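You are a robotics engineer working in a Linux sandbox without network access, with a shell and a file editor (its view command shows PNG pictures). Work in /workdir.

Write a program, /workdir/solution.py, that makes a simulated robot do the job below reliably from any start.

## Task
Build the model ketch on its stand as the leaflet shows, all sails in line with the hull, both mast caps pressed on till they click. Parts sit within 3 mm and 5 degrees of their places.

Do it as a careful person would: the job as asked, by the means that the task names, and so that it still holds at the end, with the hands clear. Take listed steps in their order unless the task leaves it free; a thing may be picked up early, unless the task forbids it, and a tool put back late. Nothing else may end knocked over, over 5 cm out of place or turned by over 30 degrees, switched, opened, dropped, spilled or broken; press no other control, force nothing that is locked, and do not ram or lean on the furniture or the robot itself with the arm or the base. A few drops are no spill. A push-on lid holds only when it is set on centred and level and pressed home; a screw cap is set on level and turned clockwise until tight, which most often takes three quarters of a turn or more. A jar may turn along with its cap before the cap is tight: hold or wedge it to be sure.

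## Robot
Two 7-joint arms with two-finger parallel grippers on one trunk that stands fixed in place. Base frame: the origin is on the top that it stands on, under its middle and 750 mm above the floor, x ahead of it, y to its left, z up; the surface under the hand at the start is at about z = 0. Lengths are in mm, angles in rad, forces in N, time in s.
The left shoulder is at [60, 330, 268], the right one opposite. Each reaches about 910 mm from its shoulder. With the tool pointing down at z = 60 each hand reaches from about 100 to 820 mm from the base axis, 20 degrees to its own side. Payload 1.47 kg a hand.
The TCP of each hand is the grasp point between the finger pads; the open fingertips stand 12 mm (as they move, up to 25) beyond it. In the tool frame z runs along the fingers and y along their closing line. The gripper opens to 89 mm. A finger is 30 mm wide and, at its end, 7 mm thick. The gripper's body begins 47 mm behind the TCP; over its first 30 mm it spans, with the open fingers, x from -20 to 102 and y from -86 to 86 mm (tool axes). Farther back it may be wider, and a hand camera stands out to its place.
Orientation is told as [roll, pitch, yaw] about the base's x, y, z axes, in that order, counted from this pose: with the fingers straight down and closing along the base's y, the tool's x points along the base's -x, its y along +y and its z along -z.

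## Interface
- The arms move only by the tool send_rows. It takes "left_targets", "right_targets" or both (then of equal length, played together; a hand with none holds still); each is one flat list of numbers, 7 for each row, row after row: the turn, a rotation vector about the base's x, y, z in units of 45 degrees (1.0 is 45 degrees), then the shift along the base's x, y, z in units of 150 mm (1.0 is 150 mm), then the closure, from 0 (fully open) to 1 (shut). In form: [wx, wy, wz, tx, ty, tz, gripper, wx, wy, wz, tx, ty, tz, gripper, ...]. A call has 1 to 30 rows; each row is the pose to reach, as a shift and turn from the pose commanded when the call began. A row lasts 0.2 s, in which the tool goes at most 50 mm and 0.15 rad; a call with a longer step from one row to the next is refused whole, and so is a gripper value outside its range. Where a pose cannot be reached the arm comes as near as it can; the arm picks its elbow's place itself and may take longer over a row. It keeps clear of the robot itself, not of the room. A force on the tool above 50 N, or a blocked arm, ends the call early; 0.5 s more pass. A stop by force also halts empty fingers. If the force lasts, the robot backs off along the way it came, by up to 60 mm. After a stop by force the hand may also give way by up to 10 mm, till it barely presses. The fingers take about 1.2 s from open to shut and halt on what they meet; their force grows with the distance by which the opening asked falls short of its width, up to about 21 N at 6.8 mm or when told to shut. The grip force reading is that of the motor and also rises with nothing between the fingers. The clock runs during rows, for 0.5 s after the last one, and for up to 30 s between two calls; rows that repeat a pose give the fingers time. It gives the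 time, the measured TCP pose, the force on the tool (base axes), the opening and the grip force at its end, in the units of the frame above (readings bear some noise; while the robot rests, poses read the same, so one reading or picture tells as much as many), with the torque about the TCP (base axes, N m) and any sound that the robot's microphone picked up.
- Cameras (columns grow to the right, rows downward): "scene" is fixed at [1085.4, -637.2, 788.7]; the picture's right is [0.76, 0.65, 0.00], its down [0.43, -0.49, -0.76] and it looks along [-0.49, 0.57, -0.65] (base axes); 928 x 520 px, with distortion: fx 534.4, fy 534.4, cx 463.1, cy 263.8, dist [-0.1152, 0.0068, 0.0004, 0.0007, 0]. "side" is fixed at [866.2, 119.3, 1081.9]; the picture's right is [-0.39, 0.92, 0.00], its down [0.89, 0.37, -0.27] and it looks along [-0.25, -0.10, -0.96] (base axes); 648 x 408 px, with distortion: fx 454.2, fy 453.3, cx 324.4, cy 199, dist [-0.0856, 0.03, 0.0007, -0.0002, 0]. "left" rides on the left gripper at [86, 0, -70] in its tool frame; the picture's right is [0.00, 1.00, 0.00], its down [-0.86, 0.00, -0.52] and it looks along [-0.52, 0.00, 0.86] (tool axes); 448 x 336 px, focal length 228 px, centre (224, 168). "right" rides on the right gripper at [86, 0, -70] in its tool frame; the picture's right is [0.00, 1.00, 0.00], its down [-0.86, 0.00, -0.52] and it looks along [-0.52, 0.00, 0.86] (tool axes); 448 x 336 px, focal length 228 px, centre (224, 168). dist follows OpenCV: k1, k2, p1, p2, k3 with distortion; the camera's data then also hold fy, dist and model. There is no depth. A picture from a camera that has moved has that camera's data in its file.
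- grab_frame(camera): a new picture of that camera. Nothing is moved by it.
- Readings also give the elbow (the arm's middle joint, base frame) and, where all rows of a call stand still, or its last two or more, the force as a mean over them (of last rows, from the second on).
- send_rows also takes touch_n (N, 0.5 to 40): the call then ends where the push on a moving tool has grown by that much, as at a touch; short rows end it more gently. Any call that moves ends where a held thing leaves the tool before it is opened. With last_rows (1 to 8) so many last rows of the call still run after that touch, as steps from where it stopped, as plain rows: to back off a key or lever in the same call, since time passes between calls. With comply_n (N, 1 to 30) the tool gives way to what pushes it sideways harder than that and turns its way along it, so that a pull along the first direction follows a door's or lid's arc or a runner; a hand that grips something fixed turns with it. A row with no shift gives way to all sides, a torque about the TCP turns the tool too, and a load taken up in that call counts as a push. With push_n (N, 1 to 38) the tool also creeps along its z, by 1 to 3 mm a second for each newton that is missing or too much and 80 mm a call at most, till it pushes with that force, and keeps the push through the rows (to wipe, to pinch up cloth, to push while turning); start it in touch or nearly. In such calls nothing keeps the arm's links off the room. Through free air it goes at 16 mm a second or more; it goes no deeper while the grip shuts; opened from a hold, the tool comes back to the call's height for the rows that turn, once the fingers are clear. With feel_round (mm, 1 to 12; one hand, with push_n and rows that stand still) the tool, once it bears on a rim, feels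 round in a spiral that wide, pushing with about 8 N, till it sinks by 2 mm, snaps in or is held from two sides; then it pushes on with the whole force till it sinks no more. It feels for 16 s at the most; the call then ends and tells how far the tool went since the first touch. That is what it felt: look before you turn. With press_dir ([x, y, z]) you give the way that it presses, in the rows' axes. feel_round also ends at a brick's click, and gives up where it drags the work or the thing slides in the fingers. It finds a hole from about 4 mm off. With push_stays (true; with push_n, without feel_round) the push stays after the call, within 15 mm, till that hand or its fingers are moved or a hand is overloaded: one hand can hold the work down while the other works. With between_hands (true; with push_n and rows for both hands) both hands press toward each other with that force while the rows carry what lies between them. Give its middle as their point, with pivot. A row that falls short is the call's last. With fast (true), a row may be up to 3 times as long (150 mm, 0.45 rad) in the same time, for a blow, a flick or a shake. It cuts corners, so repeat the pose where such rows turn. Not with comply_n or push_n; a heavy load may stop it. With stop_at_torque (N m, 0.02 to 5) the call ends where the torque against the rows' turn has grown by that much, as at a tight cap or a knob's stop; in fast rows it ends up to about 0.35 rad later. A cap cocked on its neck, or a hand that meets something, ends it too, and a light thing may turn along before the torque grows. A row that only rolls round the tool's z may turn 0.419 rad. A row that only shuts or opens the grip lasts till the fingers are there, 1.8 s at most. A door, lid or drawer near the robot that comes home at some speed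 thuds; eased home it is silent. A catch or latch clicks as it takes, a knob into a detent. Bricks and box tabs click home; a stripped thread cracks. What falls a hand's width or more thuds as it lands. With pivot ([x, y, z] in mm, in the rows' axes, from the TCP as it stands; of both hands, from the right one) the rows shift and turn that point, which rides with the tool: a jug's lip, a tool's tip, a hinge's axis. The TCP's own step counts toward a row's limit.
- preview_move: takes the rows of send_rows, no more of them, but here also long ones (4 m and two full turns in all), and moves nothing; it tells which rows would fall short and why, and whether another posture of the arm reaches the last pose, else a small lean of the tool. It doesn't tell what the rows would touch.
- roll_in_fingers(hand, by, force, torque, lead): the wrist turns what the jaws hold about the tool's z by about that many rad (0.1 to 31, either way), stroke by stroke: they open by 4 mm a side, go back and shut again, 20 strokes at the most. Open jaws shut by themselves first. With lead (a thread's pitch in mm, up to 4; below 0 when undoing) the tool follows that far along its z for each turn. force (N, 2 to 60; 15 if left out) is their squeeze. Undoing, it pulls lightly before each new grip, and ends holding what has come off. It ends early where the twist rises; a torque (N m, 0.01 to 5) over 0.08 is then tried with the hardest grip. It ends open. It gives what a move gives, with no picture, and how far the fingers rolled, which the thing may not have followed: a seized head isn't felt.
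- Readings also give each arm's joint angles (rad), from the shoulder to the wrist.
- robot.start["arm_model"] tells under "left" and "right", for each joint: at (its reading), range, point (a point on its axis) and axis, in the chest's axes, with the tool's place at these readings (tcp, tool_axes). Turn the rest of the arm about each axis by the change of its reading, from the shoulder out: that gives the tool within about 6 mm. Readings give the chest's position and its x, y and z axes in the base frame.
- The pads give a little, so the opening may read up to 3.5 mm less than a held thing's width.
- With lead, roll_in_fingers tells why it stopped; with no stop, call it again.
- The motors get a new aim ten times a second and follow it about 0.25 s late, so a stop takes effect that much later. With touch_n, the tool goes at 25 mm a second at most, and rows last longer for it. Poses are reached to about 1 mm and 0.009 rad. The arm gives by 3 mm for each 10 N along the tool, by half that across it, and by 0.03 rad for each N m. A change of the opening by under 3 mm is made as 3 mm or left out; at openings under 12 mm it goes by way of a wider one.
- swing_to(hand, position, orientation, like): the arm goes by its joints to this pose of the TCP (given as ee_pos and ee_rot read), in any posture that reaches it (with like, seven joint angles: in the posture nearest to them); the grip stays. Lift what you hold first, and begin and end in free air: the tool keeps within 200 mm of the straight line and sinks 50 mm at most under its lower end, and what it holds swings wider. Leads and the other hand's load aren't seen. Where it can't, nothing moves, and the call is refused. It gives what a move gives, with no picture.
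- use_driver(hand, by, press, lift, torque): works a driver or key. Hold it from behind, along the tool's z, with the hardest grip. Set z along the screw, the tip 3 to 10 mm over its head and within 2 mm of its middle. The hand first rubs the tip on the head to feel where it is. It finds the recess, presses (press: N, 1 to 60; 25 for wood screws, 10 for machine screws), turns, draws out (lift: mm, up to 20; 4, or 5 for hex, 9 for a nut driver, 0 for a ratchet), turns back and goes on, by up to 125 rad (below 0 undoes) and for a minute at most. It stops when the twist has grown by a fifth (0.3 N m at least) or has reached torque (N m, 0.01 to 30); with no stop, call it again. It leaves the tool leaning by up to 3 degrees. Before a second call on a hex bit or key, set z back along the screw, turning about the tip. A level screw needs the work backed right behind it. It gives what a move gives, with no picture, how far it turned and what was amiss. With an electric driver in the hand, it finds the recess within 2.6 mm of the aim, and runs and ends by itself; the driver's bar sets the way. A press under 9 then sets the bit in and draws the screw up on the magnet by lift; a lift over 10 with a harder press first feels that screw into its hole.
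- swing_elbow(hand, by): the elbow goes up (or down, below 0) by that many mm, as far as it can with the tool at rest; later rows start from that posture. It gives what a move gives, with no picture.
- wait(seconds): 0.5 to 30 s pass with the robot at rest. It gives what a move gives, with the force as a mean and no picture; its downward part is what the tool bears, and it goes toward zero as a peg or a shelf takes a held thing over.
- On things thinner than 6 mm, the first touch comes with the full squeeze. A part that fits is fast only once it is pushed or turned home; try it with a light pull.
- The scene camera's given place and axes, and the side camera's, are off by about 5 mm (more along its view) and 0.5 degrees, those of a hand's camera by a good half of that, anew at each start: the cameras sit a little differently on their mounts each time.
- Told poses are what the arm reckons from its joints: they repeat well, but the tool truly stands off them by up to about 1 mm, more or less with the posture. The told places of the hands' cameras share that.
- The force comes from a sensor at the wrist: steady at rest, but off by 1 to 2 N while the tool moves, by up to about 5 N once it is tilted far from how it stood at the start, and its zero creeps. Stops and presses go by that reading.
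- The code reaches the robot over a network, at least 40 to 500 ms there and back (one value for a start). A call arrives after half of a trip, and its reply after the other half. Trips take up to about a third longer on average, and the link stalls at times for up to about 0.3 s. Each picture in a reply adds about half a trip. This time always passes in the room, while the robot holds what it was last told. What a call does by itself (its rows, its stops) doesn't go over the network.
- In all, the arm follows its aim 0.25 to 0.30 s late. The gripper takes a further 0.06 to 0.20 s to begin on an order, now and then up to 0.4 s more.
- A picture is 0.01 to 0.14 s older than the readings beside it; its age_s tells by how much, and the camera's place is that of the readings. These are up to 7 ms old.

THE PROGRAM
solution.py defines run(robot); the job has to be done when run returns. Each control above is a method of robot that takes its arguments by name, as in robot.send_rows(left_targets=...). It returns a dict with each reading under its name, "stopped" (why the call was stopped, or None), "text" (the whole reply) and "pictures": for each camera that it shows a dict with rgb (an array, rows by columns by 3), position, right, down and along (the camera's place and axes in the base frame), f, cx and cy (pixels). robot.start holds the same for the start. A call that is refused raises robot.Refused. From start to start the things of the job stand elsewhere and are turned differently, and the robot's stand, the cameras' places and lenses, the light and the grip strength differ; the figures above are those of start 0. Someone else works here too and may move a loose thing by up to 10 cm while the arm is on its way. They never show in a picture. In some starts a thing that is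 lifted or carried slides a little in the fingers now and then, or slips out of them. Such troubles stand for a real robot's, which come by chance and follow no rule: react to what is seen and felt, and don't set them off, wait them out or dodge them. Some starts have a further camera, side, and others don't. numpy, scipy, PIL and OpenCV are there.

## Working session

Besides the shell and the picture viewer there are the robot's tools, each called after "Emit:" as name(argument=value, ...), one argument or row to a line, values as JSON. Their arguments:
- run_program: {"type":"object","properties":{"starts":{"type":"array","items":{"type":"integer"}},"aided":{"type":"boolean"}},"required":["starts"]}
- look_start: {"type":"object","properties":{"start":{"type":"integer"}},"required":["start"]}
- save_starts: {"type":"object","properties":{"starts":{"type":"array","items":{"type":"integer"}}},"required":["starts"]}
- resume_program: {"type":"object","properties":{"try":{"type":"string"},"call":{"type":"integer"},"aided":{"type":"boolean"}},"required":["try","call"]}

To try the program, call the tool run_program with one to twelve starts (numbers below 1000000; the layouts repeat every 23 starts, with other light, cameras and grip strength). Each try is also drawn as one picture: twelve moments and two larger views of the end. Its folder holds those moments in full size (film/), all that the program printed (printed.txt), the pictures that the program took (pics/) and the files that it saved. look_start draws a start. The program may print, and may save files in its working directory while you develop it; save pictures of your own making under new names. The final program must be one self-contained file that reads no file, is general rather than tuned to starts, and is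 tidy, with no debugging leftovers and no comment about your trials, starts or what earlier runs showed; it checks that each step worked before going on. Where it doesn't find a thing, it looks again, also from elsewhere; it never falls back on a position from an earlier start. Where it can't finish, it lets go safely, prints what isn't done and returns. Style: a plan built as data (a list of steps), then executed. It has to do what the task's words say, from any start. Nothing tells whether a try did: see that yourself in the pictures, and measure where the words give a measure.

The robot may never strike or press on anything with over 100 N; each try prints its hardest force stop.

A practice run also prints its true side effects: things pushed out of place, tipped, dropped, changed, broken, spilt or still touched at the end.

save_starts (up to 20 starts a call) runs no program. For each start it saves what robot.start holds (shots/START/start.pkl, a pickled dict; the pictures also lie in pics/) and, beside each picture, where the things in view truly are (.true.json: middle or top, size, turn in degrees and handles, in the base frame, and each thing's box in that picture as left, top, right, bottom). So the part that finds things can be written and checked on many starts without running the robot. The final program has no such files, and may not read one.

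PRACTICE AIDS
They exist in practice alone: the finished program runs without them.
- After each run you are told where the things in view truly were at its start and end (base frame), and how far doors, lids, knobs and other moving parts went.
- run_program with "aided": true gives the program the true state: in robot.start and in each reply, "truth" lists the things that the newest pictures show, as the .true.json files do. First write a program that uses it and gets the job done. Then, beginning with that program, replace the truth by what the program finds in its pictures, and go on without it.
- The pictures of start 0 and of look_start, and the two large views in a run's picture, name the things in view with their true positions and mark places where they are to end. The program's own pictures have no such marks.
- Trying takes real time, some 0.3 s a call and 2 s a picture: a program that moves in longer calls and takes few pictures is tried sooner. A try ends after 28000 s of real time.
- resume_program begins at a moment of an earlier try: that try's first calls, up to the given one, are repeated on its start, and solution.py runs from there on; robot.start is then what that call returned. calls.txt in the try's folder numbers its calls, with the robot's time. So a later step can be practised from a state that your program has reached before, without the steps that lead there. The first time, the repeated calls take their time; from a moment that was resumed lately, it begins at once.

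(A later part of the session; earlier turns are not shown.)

```bash
cd /workdir/dev; cat p9_do.py
```

```text
# ---------------------------------------------------------------- the job

PROBES = np.array([(r * np.cos(a), r * np.sin(a)) for r, n in ((1.5, 4), (2.8, 8)) for a in np.arange(n) * 2 * np.pi / n])


class Job(Workplace):

    # ---- choosing how to move a part

    def foreseen(self, part):
        """What will stand round a part when its turn has come."""
        earlier = [p for p in itertools.takewhile(lambda p: p is not part, self.parts.values()) if not p.built]
        return self.bodies(part, *earlier) + [Body(self.goal(p), p.shape) for p in earlier]

    def stations(self, part, bodies, pose, travel, spares):
        return [Station(arm, self.room(arm, bodies), part, pose, travel, spares) for arm in self.arms]

    @staticmethod
    def way_out(part):
        """The shift that takes a part clear of its support."""
        if part.support == "seat":
            return drawing(part.kind, part.pose, part.kind.entry + 3)
        return EZ * (20 + part.kind.draw * (part.support == "holder"))

    def arrivals(self, part):
        goal = self.goal(part)
        stations = self.stations(part, self.foreseen(part), goal, drawing(part.kind, goal, part.kind.entry + 3), LEAVING)
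        for station in stations:
            station.costs[(skews_of(part.kind) > 0) | makeshifts_of(part.kind)] = np.inf
        return stations

    def ends(self, part):
        return self.stations(part, self.foreseen(part), part.pose, self.way_out(part), TAKING), self.arrivals(part)

    def direct(self, part):
        return plan_transfer(*self.ends(part), HARD)

    def relay(self, part):
        return plan_relay(*self.ends(part))

    def stopover(self, part, limit):
        """A free place on the board from which a part is easier to fit: the whole cost, the transfer to it and its pose."""
        now, later = self.bodies(part), self.foreseen(part)
        takes, arrivals = self.stations(part, now, part.pose, self.way_out(part), TAKING), self.arrivals(part)
        bounds = [plan_transfer(ends, ends, limit) for ends in (takes, arrivals)]
        if None in bounds:
            return None
        found, enough = [], sum(bound.cost for bound in bounds) + 10
        for rest in sorted(rests_of(part.kind, part.tumbled), key=lambda rest: rest[2]):
            for pose in free_places(part, rest, self.board.pose, now + later, [arm.shoulder for arm in self.arms]):
                for release in [pose, toppling(part, pose)] if part.tumbled and not part.kind.large else [pose]:
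                    there = plan_transfer(takes, self.stations(part, now, release, 20 * EZ, LEAVING), limit)
                    if there:
                        onward = plan_transfer(self.stations(part, later, pose, 20 * EZ, TAKING), arrivals, limit)
                        if onward or limit == HARD:
                            found.append((there.cost + (onward.cost if onward else 2 * HARD), there, release))
                            enough += 0.5 if onward else 10 * part.tumbled
                        break
                if found and min(found, key=first)[0] < enough:
                    break
            if found:
                note(f"  stopovers {[round(float(f[0])) for f in found]} enough {enough:.0f}")
                return min(found, key=first)
        return None

    def make_handy(self, part, due):
        """Moves a part to a better place if it would be hard to take to its seat from where it lies. Only one that is due is pushed."""
        for _ in range(4):
            direct = part.support and not part.tumbled and self.direct(part)
            if not direct or direct.cost > EASY:
                self.locate(part)
                direct = self.direct(part)
            note(f"  handy? {part.name} {direct and round(float(direct.cost))}")
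            stopover = None if direct and direct.cost <= EASY else self.stopover(part, direct.cost - 4 if direct else HARD)
            if not stopover or stopover[0] > 2 * HARD:
                part.handy = bool(direct or self.relay(part))
                if part.handy or not stopover and not (due and self.shove(part)):
                    return
            if stopover:
                _, transfer, pose = stopover
                self.take(part, transfer)
                self.lay(transfer.arm, pose @ transfer.last, 20 * EZ, "ground")

    # ---- handling

    def grasp(self, part, transfer, blockers):
        """Lines a hand that hovers before a part up by eye, and shuts it on the part. Gives the part's pose in the hand."""
        arm, pinch, believed = transfer.arm, transfer.pinch, part.pose
        spread = (1, 1, 0.2, 0.4, 0.4, 0.7) if part.support else (1.5, 1.5, 1.5, 1, 1, 1)
        hover, reach = self.look(arm), 25 if part.kind.large and part.support == "ground" else 3
        track(part, [hover], blockers, spread, (reach, reach, 0))
        score = likeness(part, [hover], blockers)
        note(f"    hover {score:.2f}", part)
        if score < part.kind.sure * (0.6 if part.kind.large else 0.35) or gap(believed, part.pose)[0] > 6:
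            raise Setback(f"the {part.name} is not where it was")
        tool = part.pose @ transfer.grasp
        arm.follow([tool @ shift(z=-finger_tip(pinch.width) - 20)])
        if arm.follow([tool], touch_n=5) and gap(arm.pose, tool)[0] > 2:
            raise Setback(f"the fingers met something beside the {part.name}")
        if self.room(arm).bounds(apply(tool, hand_corners(pinch.width))) < 1.5:
            arm.follow([shift(z=-3) @ tool], step=0.7, touch_n=1.5)
        fit([(hover, part), (self.look(arm), part)], {part: spread}, blockers, (3, 2, 2))
        arm.grip(0)
        note(f"    gripped {arm.opening} force {arm.force}")
        if abs(arm.opening - pinch.width) > 2.5 + 0.05 * pinch.width or arm.opening < 1:
            arm.grip(transfer.opening)
            raise Setback(f"the grip missed the {part.name}")
        held = inv(arm.pose) @ part.pose
        point, across = apply(held, pinch.point), held[:3, :3] @ pinch.across
        return shift(y=-point[1]) @ about(point, align(across, EY * np.sign(across[1]))) @ held

    def hold(self, arm, part, pose, source):
        """Notes that a hand holds a part at a pose, and how that looks."""
        part.pose, part.carrier, part.support, part.handy, part.built = pose, arm.side, None, False, False
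        arm.held, arm.source, part.misses, part.clicks = part, source, [], self.clicks()
        arm.hold = pose, self.look(arm)

    def take(self, part, transfer):
        arm, part.pose = transfer.arm, part.pose @ transfer.first
        tool = part.pose @ transfer.grasp
        note(f"  take {part.name} {arm.side} cost {transfer.cost:.1f} tilt {angle(tool[:3, 2], -EZ):.0f} grasp {transfer.grasp[:3, 3].round(1)} z {transfer.grasp[:3, 2].round(2)} x {transfer.grasp[:3, 0].round(2)} open {transfer.opening}")
        part.misses.append(tool)
        self.move(arm, tool @ shift(z=-BACK_OFF), transfer.opening)
        held, way_out = self.grasp(part, transfer, self.bodies(part)), self.way_out(part)
        propped = part.support == "ground" and gap(levelled(part.kind, part.pose), part.pose)[1] > 8
        self.hold(arm, part, held, not propped and (part.pose, way_out, part.support))
        arm.follow([shift(*way_out) @ arm.aim], step=12)
        self.check_hold(arm)

    def hand_over(self, transfer, meeting):
        """Holds a part out at a pose, and takes it over with the other hand."""
        taker, giver = transfer.arm, self.other(transfer.arm)
        part, holder = giver.held, giver.held.kind.holder
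        note(f"  hand over {part.name} to {taker.side} at {meeting[:3, 3].round()} cost {transfer.cost:.1f} grasp {transfer.grasp[:3, 3].round(1)} z {transfer.grasp[:3, 2].round(2)}")
        self.move(giver, meeting @ inv(part.pose))
        self.check_hold(giver)
        offered = replace(part, pose=giver.pose @ part.pose, carrier=None)
        self.travel(taker, offered.pose @ transfer.grasp @ shift(z=-BACK_OFF), transfer.opening)
        held = self.grasp(offered, transfer, self.bodies() + hand_bodies(giver.pose, giver.opening))
        giver.held = None
        self.hold(taker, part, held, holder is not None and (self.board.pose @ holder, EZ * (20 + part.kind.draw), "holder"))
        giver.grip(max(14, giver.opening + 9))
        giver.back_off()
        self.check_hold(taker)

    def check_hold(self, arm, insist=True):
        """Looks whether the part has slid in the fingers, and fits it there. insist: a large one has to be made out."""
        view, blockers, part = self.look(arm), self.bodies(), arm.held
        part.pose, earlier = arm.hold
        before = anchor = part.pose

        def scores():
            return np.array([agreement([(v, part)], blockers)[0] for v in (view, earlier)])

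        if part.kind.swivels:
            seek(part, [view], blockers, swivelled(before, range(-8, 9)), (0, 0, 0), HELD, 2)
        else:
            fit([(view, part)], {part: HELD}, blockers, (3, 2, 2))
        near, unmoved = part.pose, scores()
        sideways = part.kind.large  # of a small part, one view does not tell how far off it is
        poses = [about(14 * EZ if sideways else middle_of(part), turn(EY, a)) @ near for a in (-16, -8, -4, 0, 4, 8, 16)]
        seek(part, [view], blockers, poses, (8 * sideways, 0, 8), (0.3 + 2 * sideways, 0.3, 2, 0.8, 3, 0.8), 2)
        gain = scores() - unmoved
        slid = gain[0] > 0.1 and gain[0] - gain[1] > 0.22 and unmoved[0] + gain[0] > 0.3
        if slid:
            arm.hold = part.pose, view
        else:
            part.pose = near
        score, near = scores()[0], part.pose
        if part.kind.large and score < 0.7 * part.kind.in_hand:
            poses = [turn(EX, a) @ turn(EY, b) @ before for a in range(-24, 25, 4) for b in range(-32, 33, 4)]
            wide = seek(part, [view], blockers, poses, (10, 5, 12), (3, 2, 3, 4, 4, 3), 8, 2)
            note(f"    wide {score:.2f} {wide:.2f}")
            arm.hold = (part.pose, view) if wide > max(score + 0.1, 0.3) else (near, earlier)
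            part.pose = arm.hold[0]
            if insist and wide < 0.9 * part.kind.in_hand:
                raise Setback(f"the {part.name} cannot be made out in the hand")
        d = part.pose @ inv(anchor)
        note(f"    held {unmoved.round(2)} gain {gain.round(2)} {'SLID' * int(slid)} opening {arm.opening} moved {(middle_of(part) - apply(anchor, part.shape.middle)).round(1)} {np.degrees(rotvec(d)).round(1)} force {arm.force}")
        return view

    def beside(self, arm, pose):
        """A free pose to one side of a given one, or else above it, from which the camera sees past what the hand holds."""
        room = self.room(arm)
        wide = 20 + arm.held.shape.size[1] * 0.7
        for rise, aside in itertools.product((10, 0, 30, 60), (wide, -wide)):
            other = shift(z=rise) @ pose @ shift(y=aside)
            if (min(room.hand_clearance(other, arm.opening), room.clearance(other @ arm.held.pose, arm.held.shape)) > 8
                    and Posture(arm.shoulder, other).possible() and room.arm_clearance(arm.shoulder, other[None]) > 5):
                return other
        return shift(z=30) @ pose

    @staticmethod
    def feed(arm, tool, way, entry):
        """Feeds what the hand holds to a pose along a way. It gives way to the sides, and feels round where it is stopped.

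        entry: how far before that pose the part meets its seat. Tells whether it went in.
        """
        arm.settle()
        free, aside, left = arm.force, np.zeros(3), (tool - arm.aim)[:3, 3] @ way
        probes, stops = iter(PROBES @ align(EZ, way)[:3, :2].T), []
        against = touched = 0
        for _ in range(80):
            step = 2.0 if left > entry - 5 or left < 5 or touched or against > 0.8 else min(16, left - 3)
            touched = arm.follow([shift(*aside - way * (left - step)) @ tool], **({"touch_n": 3} if step > 3 else {}))
            against = (free - arm.force) @ way
            across = arm.force - free + against * way
            sideways = np.linalg.norm(across)
            left = (tool - arm.pose)[:3, 3] @ way
            if sideways > 0.5 or against > 0.5 or left < 0:
                note(f"      left {left:.1f} against {against:.1f} across {across.round(1)} aside {aside.round(1)} {arm.reply['stopped'] and 'stop'}")
            if left < -2.5:
                return True
            if against <= arm.held.kind.firm:
                aside += unit(across) * np.clip(0.5 * sideways - 0.15, 0, 0.7)
                continue
            stops.append(left)
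            inside = left < max(entry, *stops) - 2.5
            if left < 1.5 or not entry or inside and (sideways < 0.8 or len(stops) > 5):
                return True
            if len(stops) > 12 or np.linalg.norm(aside) > 5:
                return inside
            steered = sideways > 0.3 + 0.12 * against
            aside = aside + (0.4 if inside else 0.9) * unit(across) if steered else next(probes)
            left += 1 if steered else 2 + 0.3 * against
            lifted = shift(*-way * (left - (tool - arm.aim)[:3, 3] @ way)) @ arm.aim
            arm.follow([lifted, lifted, shift(*aside - way * left) @ tool])
        return False

    @staticmethod
    def release(arm, way, support):
        arm.follow([shift(*-way * 0.3) @ arm.aim])
        arm.let_loose().support = support
        arm.grip(max(14, arm.opening + 9))
        arm.back_off()

    def lay(self, arm, pose, travel, support):
        """Sets the held part down at a pose, from which the given shift would take it out again."""
        way, entry, part = -unit(travel), round(max(0, np.linalg.norm(travel) - 20)), arm.held
        above = shift(*travel + 25 * EZ * (part.kind.large and not entry))
        self.move(arm, above @ pose @ inv(part.pose))
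        self.check_hold(arm, insist=False)
        tool = pose @ inv(part.pose)
        arm.follow([above @ tool])
        arm.follow([shift(*-way * (entry + 12)) @ tool], touch_n=3)
        if not self.feed(arm, tool, way, entry):
            arm.follow([above @ tool], step=8)
            raise Setback(f"the {part.name} cannot be put back")
        part.perch = 0.0 if apply(pose, part.shape.corners)[:, 2].min() < BOARD_HEIGHT + 5 else part.perch
        self.release(arm, way, support)

    def put_back(self, arm):
        """Sets the held part down where it came from or, if that has failed, on a free place just as it hangs."""
        part, room, places = arm.held, self.room(arm), [arm.source] if arm.source else []
        arm.source, downward = None, part.pose[2, :3]
        free = free_places(part, downward, self.board.pose, self.bodies(), [arm.shoulder])
        for pose, travel, support in itertools.chain(places, ((pose, 20 * EZ, None) for pose in free)):
            tools = stack(lambda s: shift(*travel * s) @ pose @ inv(part.pose), (0, 0.5, 1))
            if np.isfinite(Posture(arm.shoulder, tools).strain).all() and min(room.hand_clearance(tool, arm.opening) for tool in tools) > -5:
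                return self.lay(arm, pose, travel, support)
        raise Setback(f"there is no place for the {part.name}")

    def put(self, arm, like, views):
        """Brings the held part to its seat, lines it up by eye and feeds it in. views: earlier ones of the seat."""
        part, kind = arm.held, arm.held.kind

        def tool(back, berth=(0, 0, 0)):
            return self.goal(part) @ shift(*np.subtract(berth, np.multiply(kind.way, back))) @ like @ inv(part.pose)

        def hover(rise):
            return shift(z=rise) @ tool(kind.entry + 3, kind.berth)

        def look():
            views.append(self.check_hold(arm))
            if self.fit_seat(part, views):
                del views[:-1]

        def shortfall():
            return (tool(kind.snap) - arm.pose)[:3, 3] @ way

        for _ in range(2):
            high = next((rise for rise in (24, 17) if kind.large and Posture(arm.shoulder, hover(rise)).possible()), 10)
            self.move(arm, self.beside(arm, hover(high)))
            look()
            free = arm.force
            self.move(arm, hover(high))
            look()
            arm.follow([hover(high)])
            arm.follow([hover(1)], touch_n=4)
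            look()
            if np.linalg.norm(arm.force - free) > 3:
                arm.follow([hover(25)], step=8)
                raise Setback(f"the {part.name} meets something on the way")
            if self.room(arm).hand_clearance(tool(kind.snap), arm.opening + 6) < -1.5:
                raise Setback(f"the {part.name} has slid too far in the fingers")
            way = -drawing(kind, self.goal(part), 1)
            arm.follow([hover(0)])
            fed, caught = self.feed(arm, tool(kind.snap), way, kind.entry - kind.snap), max(2.5, kind.entry - kind.snap - (16 if kind.large else 5))
            if shortfall() > caught:
                look()
            note(f"    fed {fed} short {shortfall():.1f} rel {(inv(self.goal(part)) @ arm.pose @ part.pose)[:3, 3].round(1)}")
            if shortfall() <= caught:
                return self.release(arm, way, "seat")
            arm.follow([shift(*way * (shortfall() + kind.snap - kind.entry - 3)) @ arm.aim], step=8)
            views.clear()
        raise Setback(f"the {part.name} does not go in")

    def seated(self, part, proud=0.0):
        """Whether a part is in its place, or short of it by no more than `proud`. A sail's trim is left out."""
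        kind, goal = part.kind, self.goal(part)
        off = apply(inv(goal), part.pose[:3, 3])
        off += np.multiply(kind.way, np.clip(-off @ kind.way, 0, proud))
        if part.parent.pivot:
            off[:2] /= 1 + part.seat[2, 3] / 80  # a mast has some play, and shows too little to tell how it leans
        degrees = angle(part.pose[:3, 2], goal[:3, 2]) if kind.swivels else mismatch(kind, part.pose, goal)
        note(f"    error {part.name} {off.round(1)} {degrees:.1f} {np.degrees(rotvec(inv(goal) @ part.pose)).round(1)}")
        return np.linalg.norm(off) < 2.4 and degrees < kind.play

    def clear(self):
        """Gets the hands clear after a setback. What they hold goes back to where it came from."""
        for arm in self.arms:
            if self.away(arm) and not arm.held:
                arm.back_off()
        if self.stand.pose is not None:
            with suppress(Setback):
                self.find_stand()
        for arm in self.arms:
            if arm.held:
                self.put_back(arm)

    # ---- the plan's actions

    def fit(self, part):
        """Takes a part from where it is to its seat, and makes sure that it sits there."""
        for other in self.parts.values():
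            if not other.built and not other.handy and other.pose is not None and other.support != "seat":
                self.make_handy(other, other is part)
        views = []
        if part.kind.snap:
            views = self.inspect(Body(self.goal(part), part.shape, "masthead"))
            self.fit_seat(part, views)
        self.locate(part)
        if part.support != "seat" or not self.seated(part, part.kind.snap):
            transfer = self.direct(part)
            transfers, meetings = ([transfer], []) if transfer else self.relay(part) or ([], [])
            if not transfers:
                part.handy = False
                raise Setback(f"no grasp serves for the {part.name}")
            self.take(part, transfers[0])
            for transfer, meeting in zip(transfers[1:], meetings):
                self.hand_over(transfer, meeting)
            self.put(transfer.arm, transfer.last, views)
            if self.examine(part, [self.look(transfer.arm)]) < part.kind.least or not self.seated(part, part.kind.snap):
                raise Setback(f"the {part.name} does not sit right")
        part.built, part.pivot = True, part.kind.pivot

    def check(self, part):
        """Makes sure that a part still sits in its place, and fits it again if not."""
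        if not part.built or self.examine(part) < part.kind.least or not self.seated(part):
            part.built = False
            self.fit(part)

    def reach_in(self, poses, costs, opening, bodies, sweep=None, pushed=None):
        """Brings a hand to hover before the cheapest of the poses that it can come to along its fingers.

        sweep: a shift for which it needs room from there on, if it is to push one of the bodies.
        """
        found = []
        for arm in self.arms:
            room, later = self.room(arm, bodies), self.room(arm, [body for body in bodies if body is not pushed])
            totals = costs + np.maximum(*(Posture(arm.shoulder, poses @ shift(z=-back)).strain for back in (0, 30)))
            for k in np.argsort(totals)[:np.isfinite(totals).sum()]:
                path = stack(lambda back: poses[k] @ shift(z=-back), (0, 10, 30))
                onward = stack(lambda s: shift(*sweep * s) @ poses[k], np.linspace(1, 0.2, 5)) if pushed else [poses[k] @ shift(z=3)]
                both = np.r_[path, onward]
                if (all(room.hand_clearance(pose, opening) > 3 for pose in path) and all(later.hand_clearance(pose, opening) > 3 for pose in onward)
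                        and room.arm_clearance(arm.shoulder, both) > 5 and Posture(arm.shoulder, both).possible().all()):
                    found.append((totals[k] + self.away(self.other(arm)), arm, poses[k]))
                    break
        if not found:
            raise NoWay("no room for the hand")
        _, arm, pose = min(found, key=first)
        note(f"    reach in {arm.side} {_:.1f} tilt {angle(pose[:3, 2], -EZ):.0f}")
        self.move(arm, pose @ shift(z=-30), opening)
        return arm, pose

    def drag(self, part, move):
        """Shuts the fingers on a small part just as it lies, and slides it by a shift."""
        poses, costs = straddles(part)
        opening = 2 * part.shape.radius + 8
        arm, pose = self.reach_in(shift(z=2.5) @ poses, costs, opening, self.bodies(), move, part)
        arm.follow([pose, shift(z=-2.5) @ pose], touch_n=3)
        arm.grip(0)
        note(f"  drag {part.name} by {move.round()} opening {arm.opening}", part)
        start = arm.pose
        arm.follow([shift(*move + EZ) @ arm.aim], touch_n=6)
        part.pose, part.support = shift(*(arm.pose - start)[:2, 3]) @ part.pose, None
        arm.grip(opening)
        arm.back_off()

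    def push(self, part, move):
        """Pushes a part by a shift with the shut fingertips."""
        poses, costs = pushes(part, unit(move))
        sweep = move + 10 * unit(move)
        arm, pose = self.reach_in(shift(z=2.5) @ poses, costs, 0, self.bodies(), sweep, part)
        note(f"  shove {part.name} by {move.round()}", part)
        arm.follow([pose], touch_n=3)
        if self.room(arm).bounds(apply(pose, hand_corners(0))) < 5:
            arm.follow([shift(z=-6) @ pose], step=0.7, touch_n=1.5)
            arm.follow([shift(z=0.8) @ arm.pose])
        else:
            arm.follow([shift(z=-2.5) @ pose])
        start = arm.aim
        arm.follow([shift(*sweep) @ start], touch_n=6)
        part.pose, part.support = shift(*(arm.pose - start)[:3, 3] - 5 * unit(move)) @ part.pose, None
        arm.follow([shift(*EZ - 4 * unit(move)) @ arm.aim])
        arm.back_off()

    def shove(self, part):
        """Slides a part that cannot be taken where it lies toward more room. Tells whether it could."""
        others = self.bodies(part)

        def serves(move):
            pose = shift(*move) @ part.pose
            pose = lowered(part.shape, pose, ground(self.board.pose, apply(pose, part.shape.centroid)))
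            takes = self.stations(part, others, pose, 20 * EZ, TAKING)
            return plan_transfer(takes, takes, HARD)

        moves = slides(part, self.board.pose, others, [arm.shoulder for arm in self.arms])
        for move in itertools.chain(filter(serves, moves), moves):
            for slide in [self.push] if part.kind.large else [self.drag, self.push]:
                with suppress(NoWay):
                    slide(part, move)
                    return True
        return False

    def press(self, cap):
        """Presses a cap home with the shut fingertips. The push is aimed between the stand's posts, so that the boat does not tip."""
        if not cap.built:
            self.fit(cap)
        if self.clicks() > cap.clicks:
            return
        dome = apply(cap.pose, DOME)
        foot = apply(self.stand.pose, (np.clip(apply(inv(self.stand.pose), dome)[0], -48, 48), 0, 30))
        way = unit(foot - dome)
        turns = np.array([turn(EZ, yaw) @ turn(EY, pitch) @ TOOL_DOWN for yaw in range(0, 360, 15) for pitch in range(-30, 31, 5)])
        poses = shift(*dome) @ turns @ shift(z=-DOME_RADIUS - finger_tip(0))
        arm, pose = self.reach_in(poses, (np.degrees(np.arccos((turns[:, :3, 2] @ way).clip(-1, 1))) / 10) ** 2, 0,
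                                  self.bodies(cap, cap.parent))
        arm.follow([pose @ shift(z=-5)])
        arm.settle()
        free = arm.force
        arm.follow([pose @ shift(z=3)], step=1, touch_n=1.5)
        for _ in range(40):
            push = free - arm.force
            note(f"      press {(arm.pose - pose)[:3, 3].round(1)} push {push.round(1)} {arm.reply.get('heard')}")
            if self.clicks() > cap.clicks or push @ way > 30 or gap(arm.pose, pose)[0] > 14:
                break
            arm.follow([shift(*way - np.clip(0.1 * (push - way * (push @ way)), -0.7, 0.7)) @ arm.aim])
        for _ in range(8):
            if np.linalg.norm(arm.force - free) > 1:
                arm.follow([shift(*-way * 2 + (pose - arm.pose)[:3, 3] * 0.25) @ arm.aim])
                note(f"      ease {(arm.pose - pose)[:3, 3].round(1)} push {(free - arm.force).round(1)}")
        arm.back_off()
        if self.clicks() == cap.clicks:
            cap.built = self.examine(cap) > cap.kind.least and self.seated(cap, cap.kind.snap)
            raise Setback(f"the {cap.name} did not click home")

    def trim(self, sail):
        """Turns a sail into line with the hull, by shutting the fingers loosely round it from above."""
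        others, beyond = [part for part in self.parts.values() if part.kind.swivels and part.parent is sail.parent], 0
        for trims in range(5):
            self.examine(sail)
            self.seated(sail)
            error = heading(inv(self.goal(sail)) @ sail.pose)
            if abs(np.radians(error)) * sail.shape.size[0] < 2.6 + 0.5 * trims:
                return
            beyond = np.clip(beyond - error * (trims > 0), -3, 3)  # the sail stops short of the fingers' middle
            line = self.goal(sail) @ turn(EZ, beyond)
            swing = max(abs(np.sin(np.radians(heading(inv(line) @ other.pose)))) for other in others)
            opening = min(FULL_OPENING, 18 + 2 * swing * (20 - sail.kind.sheet[0]))
            leans = list(itertools.product((0, 180), range(-45, 46, 15)))
            poses = np.array([line @ shift(*sail.kind.sheet) @ turn(EZ, flip) @ turn(EY, lean) @ TOOL_DOWN @ shift(z=10 - finger_tip(6))
                              for flip, lean in leans])
            arm, pose = self.reach_in(poses, (np.array(leans)[:, 1] / 20) ** 2, opening, self.bodies())
            if not arm.follow([pose], touch_n=3):
                arm.grip(6)
                note(f"    trimmed {arm.opening} {arm.force}")
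                for other in others:
                    other.pose = self.goal(other)
                arm.grip(20)
            arm.back_off()
        raise Setback(f"the {sail.name} does not stay in line")

    def carry_out(self, action, *parts):
        """Does one step, with more tries after setbacks. Gives the last setback if it could not be done."""
        trouble = None
        for _ in range(TRIES):
            try:
                if trouble:
                    self.clear()
                return getattr(self, action)(*parts)
            except (Setback, ValueError, self.robot.Refused) as setback:
                trouble = setback
                note(f"SETBACK {setback}" + ("" if isinstance(setback, Setback) else traceback.format_exc()))
        return trouble

    def withdraw(self):
        """Sets down what is still held and takes the hands away."""
        with suppress(Setback):
            self.clear()
        for arm in self.arms:
            with suppress(Setback):
                if arm.held:
                    arm.follow([shift(z=-arm.pose[2, 3]) @ arm.aim], step=5, touch_n=3)
                    self.release(arm, -EZ, None)
                self.travel(arm, self.home(arm))


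def run(robot):
    job = Job(robot)
    left, trouble = list(PLAN), job.carry_out("get_ready")
    while left and not trouble:
        note(f"== {left[0].action} {left[0].part}")
        trouble = job.carry_out(left[0].action, job.parts[left[0].part])
        if not trouble:
            left.pop(0)
    job.withdraw()
    if trouble:
        print(f"Stopped: {trouble}. Not done: " + ", ".join(f"{step.action} {step.part}" for step in left))
    else:
        print("The ketch is built.")
```

```bash
cd /workdir/dev; cat p5_arm.py; cat d1.py
```

```text
# ---------------------------------------------------------------- the arms

UPPER_ARM, FOREARM, FOREARM_KINK, WRIST_OFFSET, HAND_LENGTH = 297.7, 351.3, np.radians(12.75), 76.0, 246.8
FULL_OPENING = 88.8
BACK_OFF = 60.0


class Setback(Exception):
    """Something did not go as planned; it may be worth another try."""


def dot(u, v):
    return (u * v).sum(-1, keepdims=True)


class Posture:
    """How an arm with its elbow up stands at tool poses (one, or an array of them)."""

    def __init__(self, shoulder, poses):
        axis = poses[..., :3, 2]
        self.shoulder = shoulder
        self.hub = poses[..., :3, 3] - HAND_LENGTH * axis
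        forearm = unit(self.hub - shoulder) * (1, 1, 0)
        for _ in range(6):
            out = unit(forearm - axis * dot(forearm, axis))
            self.wrist = self.hub - WRIST_OFFSET * out
            ahead = unit(self.wrist - shoulder)
            span = dot(self.wrist - shoulder, ahead)
            up = unit(EZ - ahead * ahead[..., 2:])
            along = (UPPER_ARM ** 2 - FOREARM ** 2 + span ** 2) / (2 * span)
            self.elbow = shoulder + ahead * along + up * np.sqrt((UPPER_ARM ** 2 - along ** 2).clip(0))
            chord = unit(self.wrist - self.elbow)
            forearm = chord * np.cos(FOREARM_KINK) + unit(chord * dot(up, chord) - up) * np.sin(FOREARM_KINK)
        self.span = span[..., 0]
        self.bend = np.degrees(np.arccos(dot(forearm, axis).clip(-1, 1)))[..., 0]
        x = poses[..., :3, 0]
        self.wind = np.degrees(np.arctan2(dot(np.cross(out, x), axis), dot(out, x)))[..., 0]
        self.axle = unit(np.cross(forearm, axis))
        self.roll = np.degrees(np.arccos(dot(self.axle, np.cross(up, ahead)).clip(-1, 1)))[..., 0]

    def possible(self, slack=0):
        return ((self.span < 640 + slack) & (self.span > 230 - slack) & (self.bend > 17 - slack) & (self.bend < 160 + slack)
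                & (self.roll < 95 + slack))

    @property
    def strain(self):
        """A cost that grows toward the arm's limits, and is infinite beyond them."""
        cost = ((self.span - 590).clip(0) / 25) ** 2 + ((np.abs(self.wind) - 125).clip(0) / 20) ** 2
        cost += ((40 - self.bend).clip(0) / 15) ** 2 + (self.roll / 60) ** 2
        return np.where(self.possible() & (np.abs(self.wind) < 162), cost, np.inf)


def closure_for(opening):
    return float(np.clip(1 - opening / FULL_OPENING, 0, 1))


class Arm:
    """One arm with its gripper and its camera."""

    def __init__(self, robot, side):
        self.robot, self.side = robot, side
        joint = robot.start["arm_model"][side]["point"][0]
        self.shoulder = np.asarray(robot.start["chest position"]) + joint
        self.offset = np.zeros(3)  # what its told places lack
        self.clicks = 0  # how many were heard while it moved
        self.read(robot.start)
        self.aim = self.pose  # the pose last commanded, from which rows count
        self.closure = closure_for(self.opening)
        self.mount = Body(inv(self.pose) @ camera_pose(robot.start["pictures"][side]))
        self.first_view = self.view(robot.start["pictures"][side])
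        self.held = None
        self.source = None  # where the held part can go back to: a pose, the shift that takes it out, and its support there
        self.hold = None  # the held part's pose and a view of it, as last made sure of

    def read(self, reply):
        def reading(name):
            return np.asarray(reply[f"{self.side}_{name}"], float)

        self.pose = shift(*reading("ee_pos") + self.offset)
        self.pose[:3, :3] = Rotation.from_euler("xyz", reading("ee_rot")).as_matrix()
        self.pose = self.pose @ TOOL_DOWN
        self.opening, self.force = float(reading("opening")), reading("ft_force")
        self.joints = reading("joint angles")
        self.wind = np.degrees(self.joints[6]) * (1 if self.side == "right" else -1)
        self.elbow, self.reply = reading("elbow"), reply
        self.clicks += any(sound in str(reply.get("heard")) for sound in ("click", "snap"))

    def send(self, poses, **options):
        """Plays up to 30 poses as rows. Tells why they were stopped, if they were."""
        rows = [[*rotvec(pose @ inv(self.aim)) * 4 / np.pi, *(pose - self.aim)[:3, 3] / 150, self.closure] for pose in poses]
        try:
            self.read(self.robot.send_rows(**{f"{self.side}_targets": np.ravel(rows).tolist()}, **options))
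        except self.robot.Refused as refusal:
            raise Setback(f"a move was refused: {refusal}") from refusal
        astray = self.reply["stopped"] or max(gap(poses[-1], self.pose)) > 2.5
        self.aim = self.pose if astray else between(poses[-1], self.pose, 0.2)
        if self.held and ("left the tool" in (self.reply["stopped"] or "") or self.opening < 1):
            raise Setback(f"the {self.let_loose().name} slipped out")
        return self.reply["stopped"]

    def let_loose(self):
        """Notes that the held part is on its own again, and gives it."""
        part, self.held = self.held, None
        part.pose, part.carrier = self.pose @ part.pose, None
        return part

    def play(self, poses, **options):
        for start in range(0, len(poses), 30):
            stopped = self.send(poses[start:start + 30], **options)
            if stopped:
                return stopped
        return None

    def follow(self, waypoints, step=40.0, **options):
        """Goes through poses on straight lines."""
        poses, last = [], self.aim
        for pose in waypoints:
            distance, degrees = gap(last, pose)
            count = int(max(distance / step, degrees / 7.5)) + 1
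            poses += [between(last, pose, (k + 1) / count) for k in range(count)]
            last = pose
        return self.play(poses, **options)

    def travel(self, poses):
        """Plays a long way in pieces, and keeps the elbow up between them, since it tends to drift."""
        for start in range(0, len(poses), 8):
            sag = Posture(self.shoulder, self.pose).elbow[2] - self.elbow[2]
            if sag > 6:
                with suppress(self.robot.Refused):
                    self.read(self.robot.swing_elbow(hand=self.side, by=sag + 20))
            stopped = self.follow(poses[start:start + 8])
            if stopped:
                return stopped
        return None

    def grip(self, opening):
        self.closure = closure_for(opening)
        self.send([self.aim])

    def back_off(self):
        """Draws the hand back along its fingers, as far as the arm can."""
        poses = stack(lambda back: self.aim @ shift(z=-back), np.linspace(15, BACK_OFF, 4))
        self.follow(list(itertools.takewhile(lambda pose: Posture(self.shoulder, pose).possible(8), poses)))

    def settle(self):
        self.send([self.aim] * 2)

    def view(self, picture):
        return View(picture, self.mount, self.pose, self.side, self.opening)

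    def look(self):
        self.settle()
        return self.view(self.robot.grab_frame(camera=self.side)["pictures"][self.side])


# ======== development harness
import pickle, time, os, traceback, resource
cv2.setNumThreads(1)
DEV=dict(truth={},meta=[],t0=time.time(),job=None,calls=0,log=[],now=0)
TN={"red hull":"red lower hull","blue hull":"blue upper hull","cask":"water cask","hatch":"fore hatch","cabin":"deck cabin","main cap":"mast cap","mizzen cap":"mast cap"}
def note(text,part=None):
    extra=''
    if part is not None and part.pose is not None and part.carrier is None:
        extra=' at %s hd %.1f tilt %.1f'%(middle_of(part).round(1),heading(part.pose),angle(part.pose[:3,2],EZ))
        t=DEV['truth'].get(TN.get(part.name,part.name))
        if t: extra+=' TRUE %s %s %s'%(t['centre'],t['yaw'],t['tilt'])
    line='[%d/%d t%d c%d v%d] '%(time.time()-DEV['t0'],time.process_time(),DEV['now'],DEV['calls'],len(DEV['meta']))+text+extra
    open('log.txt','a').write(line+'\n')
    if text.startswith('SETBACK') and LOUD and 'dev' not in text: print(line[:110])
class Spy:
    def __init__(s,robot): s.r=robot;s.start=robot.start;s.Refused=robot.Refused;s.see(robot.start)
    def see(s,r):
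        DEV['now']=r.get('time',DEV['now'])
        for t in r.get('truth',[]) or []:
            if 'centre' in t: DEV['truth'][t['name']]=t
    def __getattr__(s,n):
        f=getattr(s.r,n)
        def call(**k):
            r=f(**k);DEV['calls']+=1;s.see(r)
            DEV['log'].append((n,{a:b for a,b in k.items() if 'targets' not in a},{a:b for a,b in r.items() if a not in ('pictures','truth','text')}))
            if r.get('heard'): note('   HEARD %s'%r['heard'])
            if r.get('stopped') and 'touch_n' not in k: note('   STOPPED %s'%r['stopped'][:90])
            return r
        return call
def state(job):
    return dict(arms=[(a.mount.pose.copy(),DEV['told'][a.side],a.shoulder,a.closure,a.offset) for a in job.arms],
        bodies={b.name:(None if b.pose is None else b.pose.copy(),b.carrier,getattr(b,'built',False),getattr(b,'support',None),getattr(b,'handy',None),getattr(b,'tumbled',None)) for b in [job.stand,job.board,job.holders,job.leaflet,*job.parts.values()]})
def look(self):
    self.settle()
    picture=self.robot.grab_frame(camera=self.side)["pictures"][self.side]
    DEV['meta'].append(0);pickle.dump(dict(side=self.side,tool=self.pose,open=self.opening,cam={k:(cv2.imencode('.png',v)[1] if k=='rgb' else v) for k,v in picture.items()},state=state(DEV['job']),truth=dict(DEV['truth'])),open('meta.pks','ab'))
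    return self.view(picture)
Arm.look=look
_init=Workplace.__init__
def init(self,robot):
    _init(self,robot);DEV['job']=self;DEV['told']={a.side:a.mount.pose.copy() for a in self.arms}
Workplace.__init__=init
LOUD=True;STOP=None;EXTRA=None
_carry=Job.carry_out
def carry(self,action,*parts):
    if STOP and (action,*[p.name for p in parts])==STOP:
        if EXTRA: EXTRA(self)
        return Setback('dev stop')
    return _carry(self,action,*parts)
_search=Workplace.search
def search(self,part,*a):
    if DEV.get('lost',0)>=LOST: raise Setback('dev: no more searching')
    try: return _search(self,part,*a)
    except Setback as e:
        DEV['lost']=DEV.get('lost',0)+('nowhere' in str(e));raise
Workplace.search=search;LOST=2
_print=print
def print(t): _print(t[:130])
Job.carry_out=carry
_run=run
def run(robot):
    try: _run(Spy(robot))
    except Exception: print(traceback.format_exc()[-500:]);note(traceback.format_exc())
    note('END rss %d MB'%(resource.getrusage(resource.RUSAGE_SELF).ru_maxrss/1024))
    pickle.dump(DEV['log'],open('calls.pkl','wb'))
```

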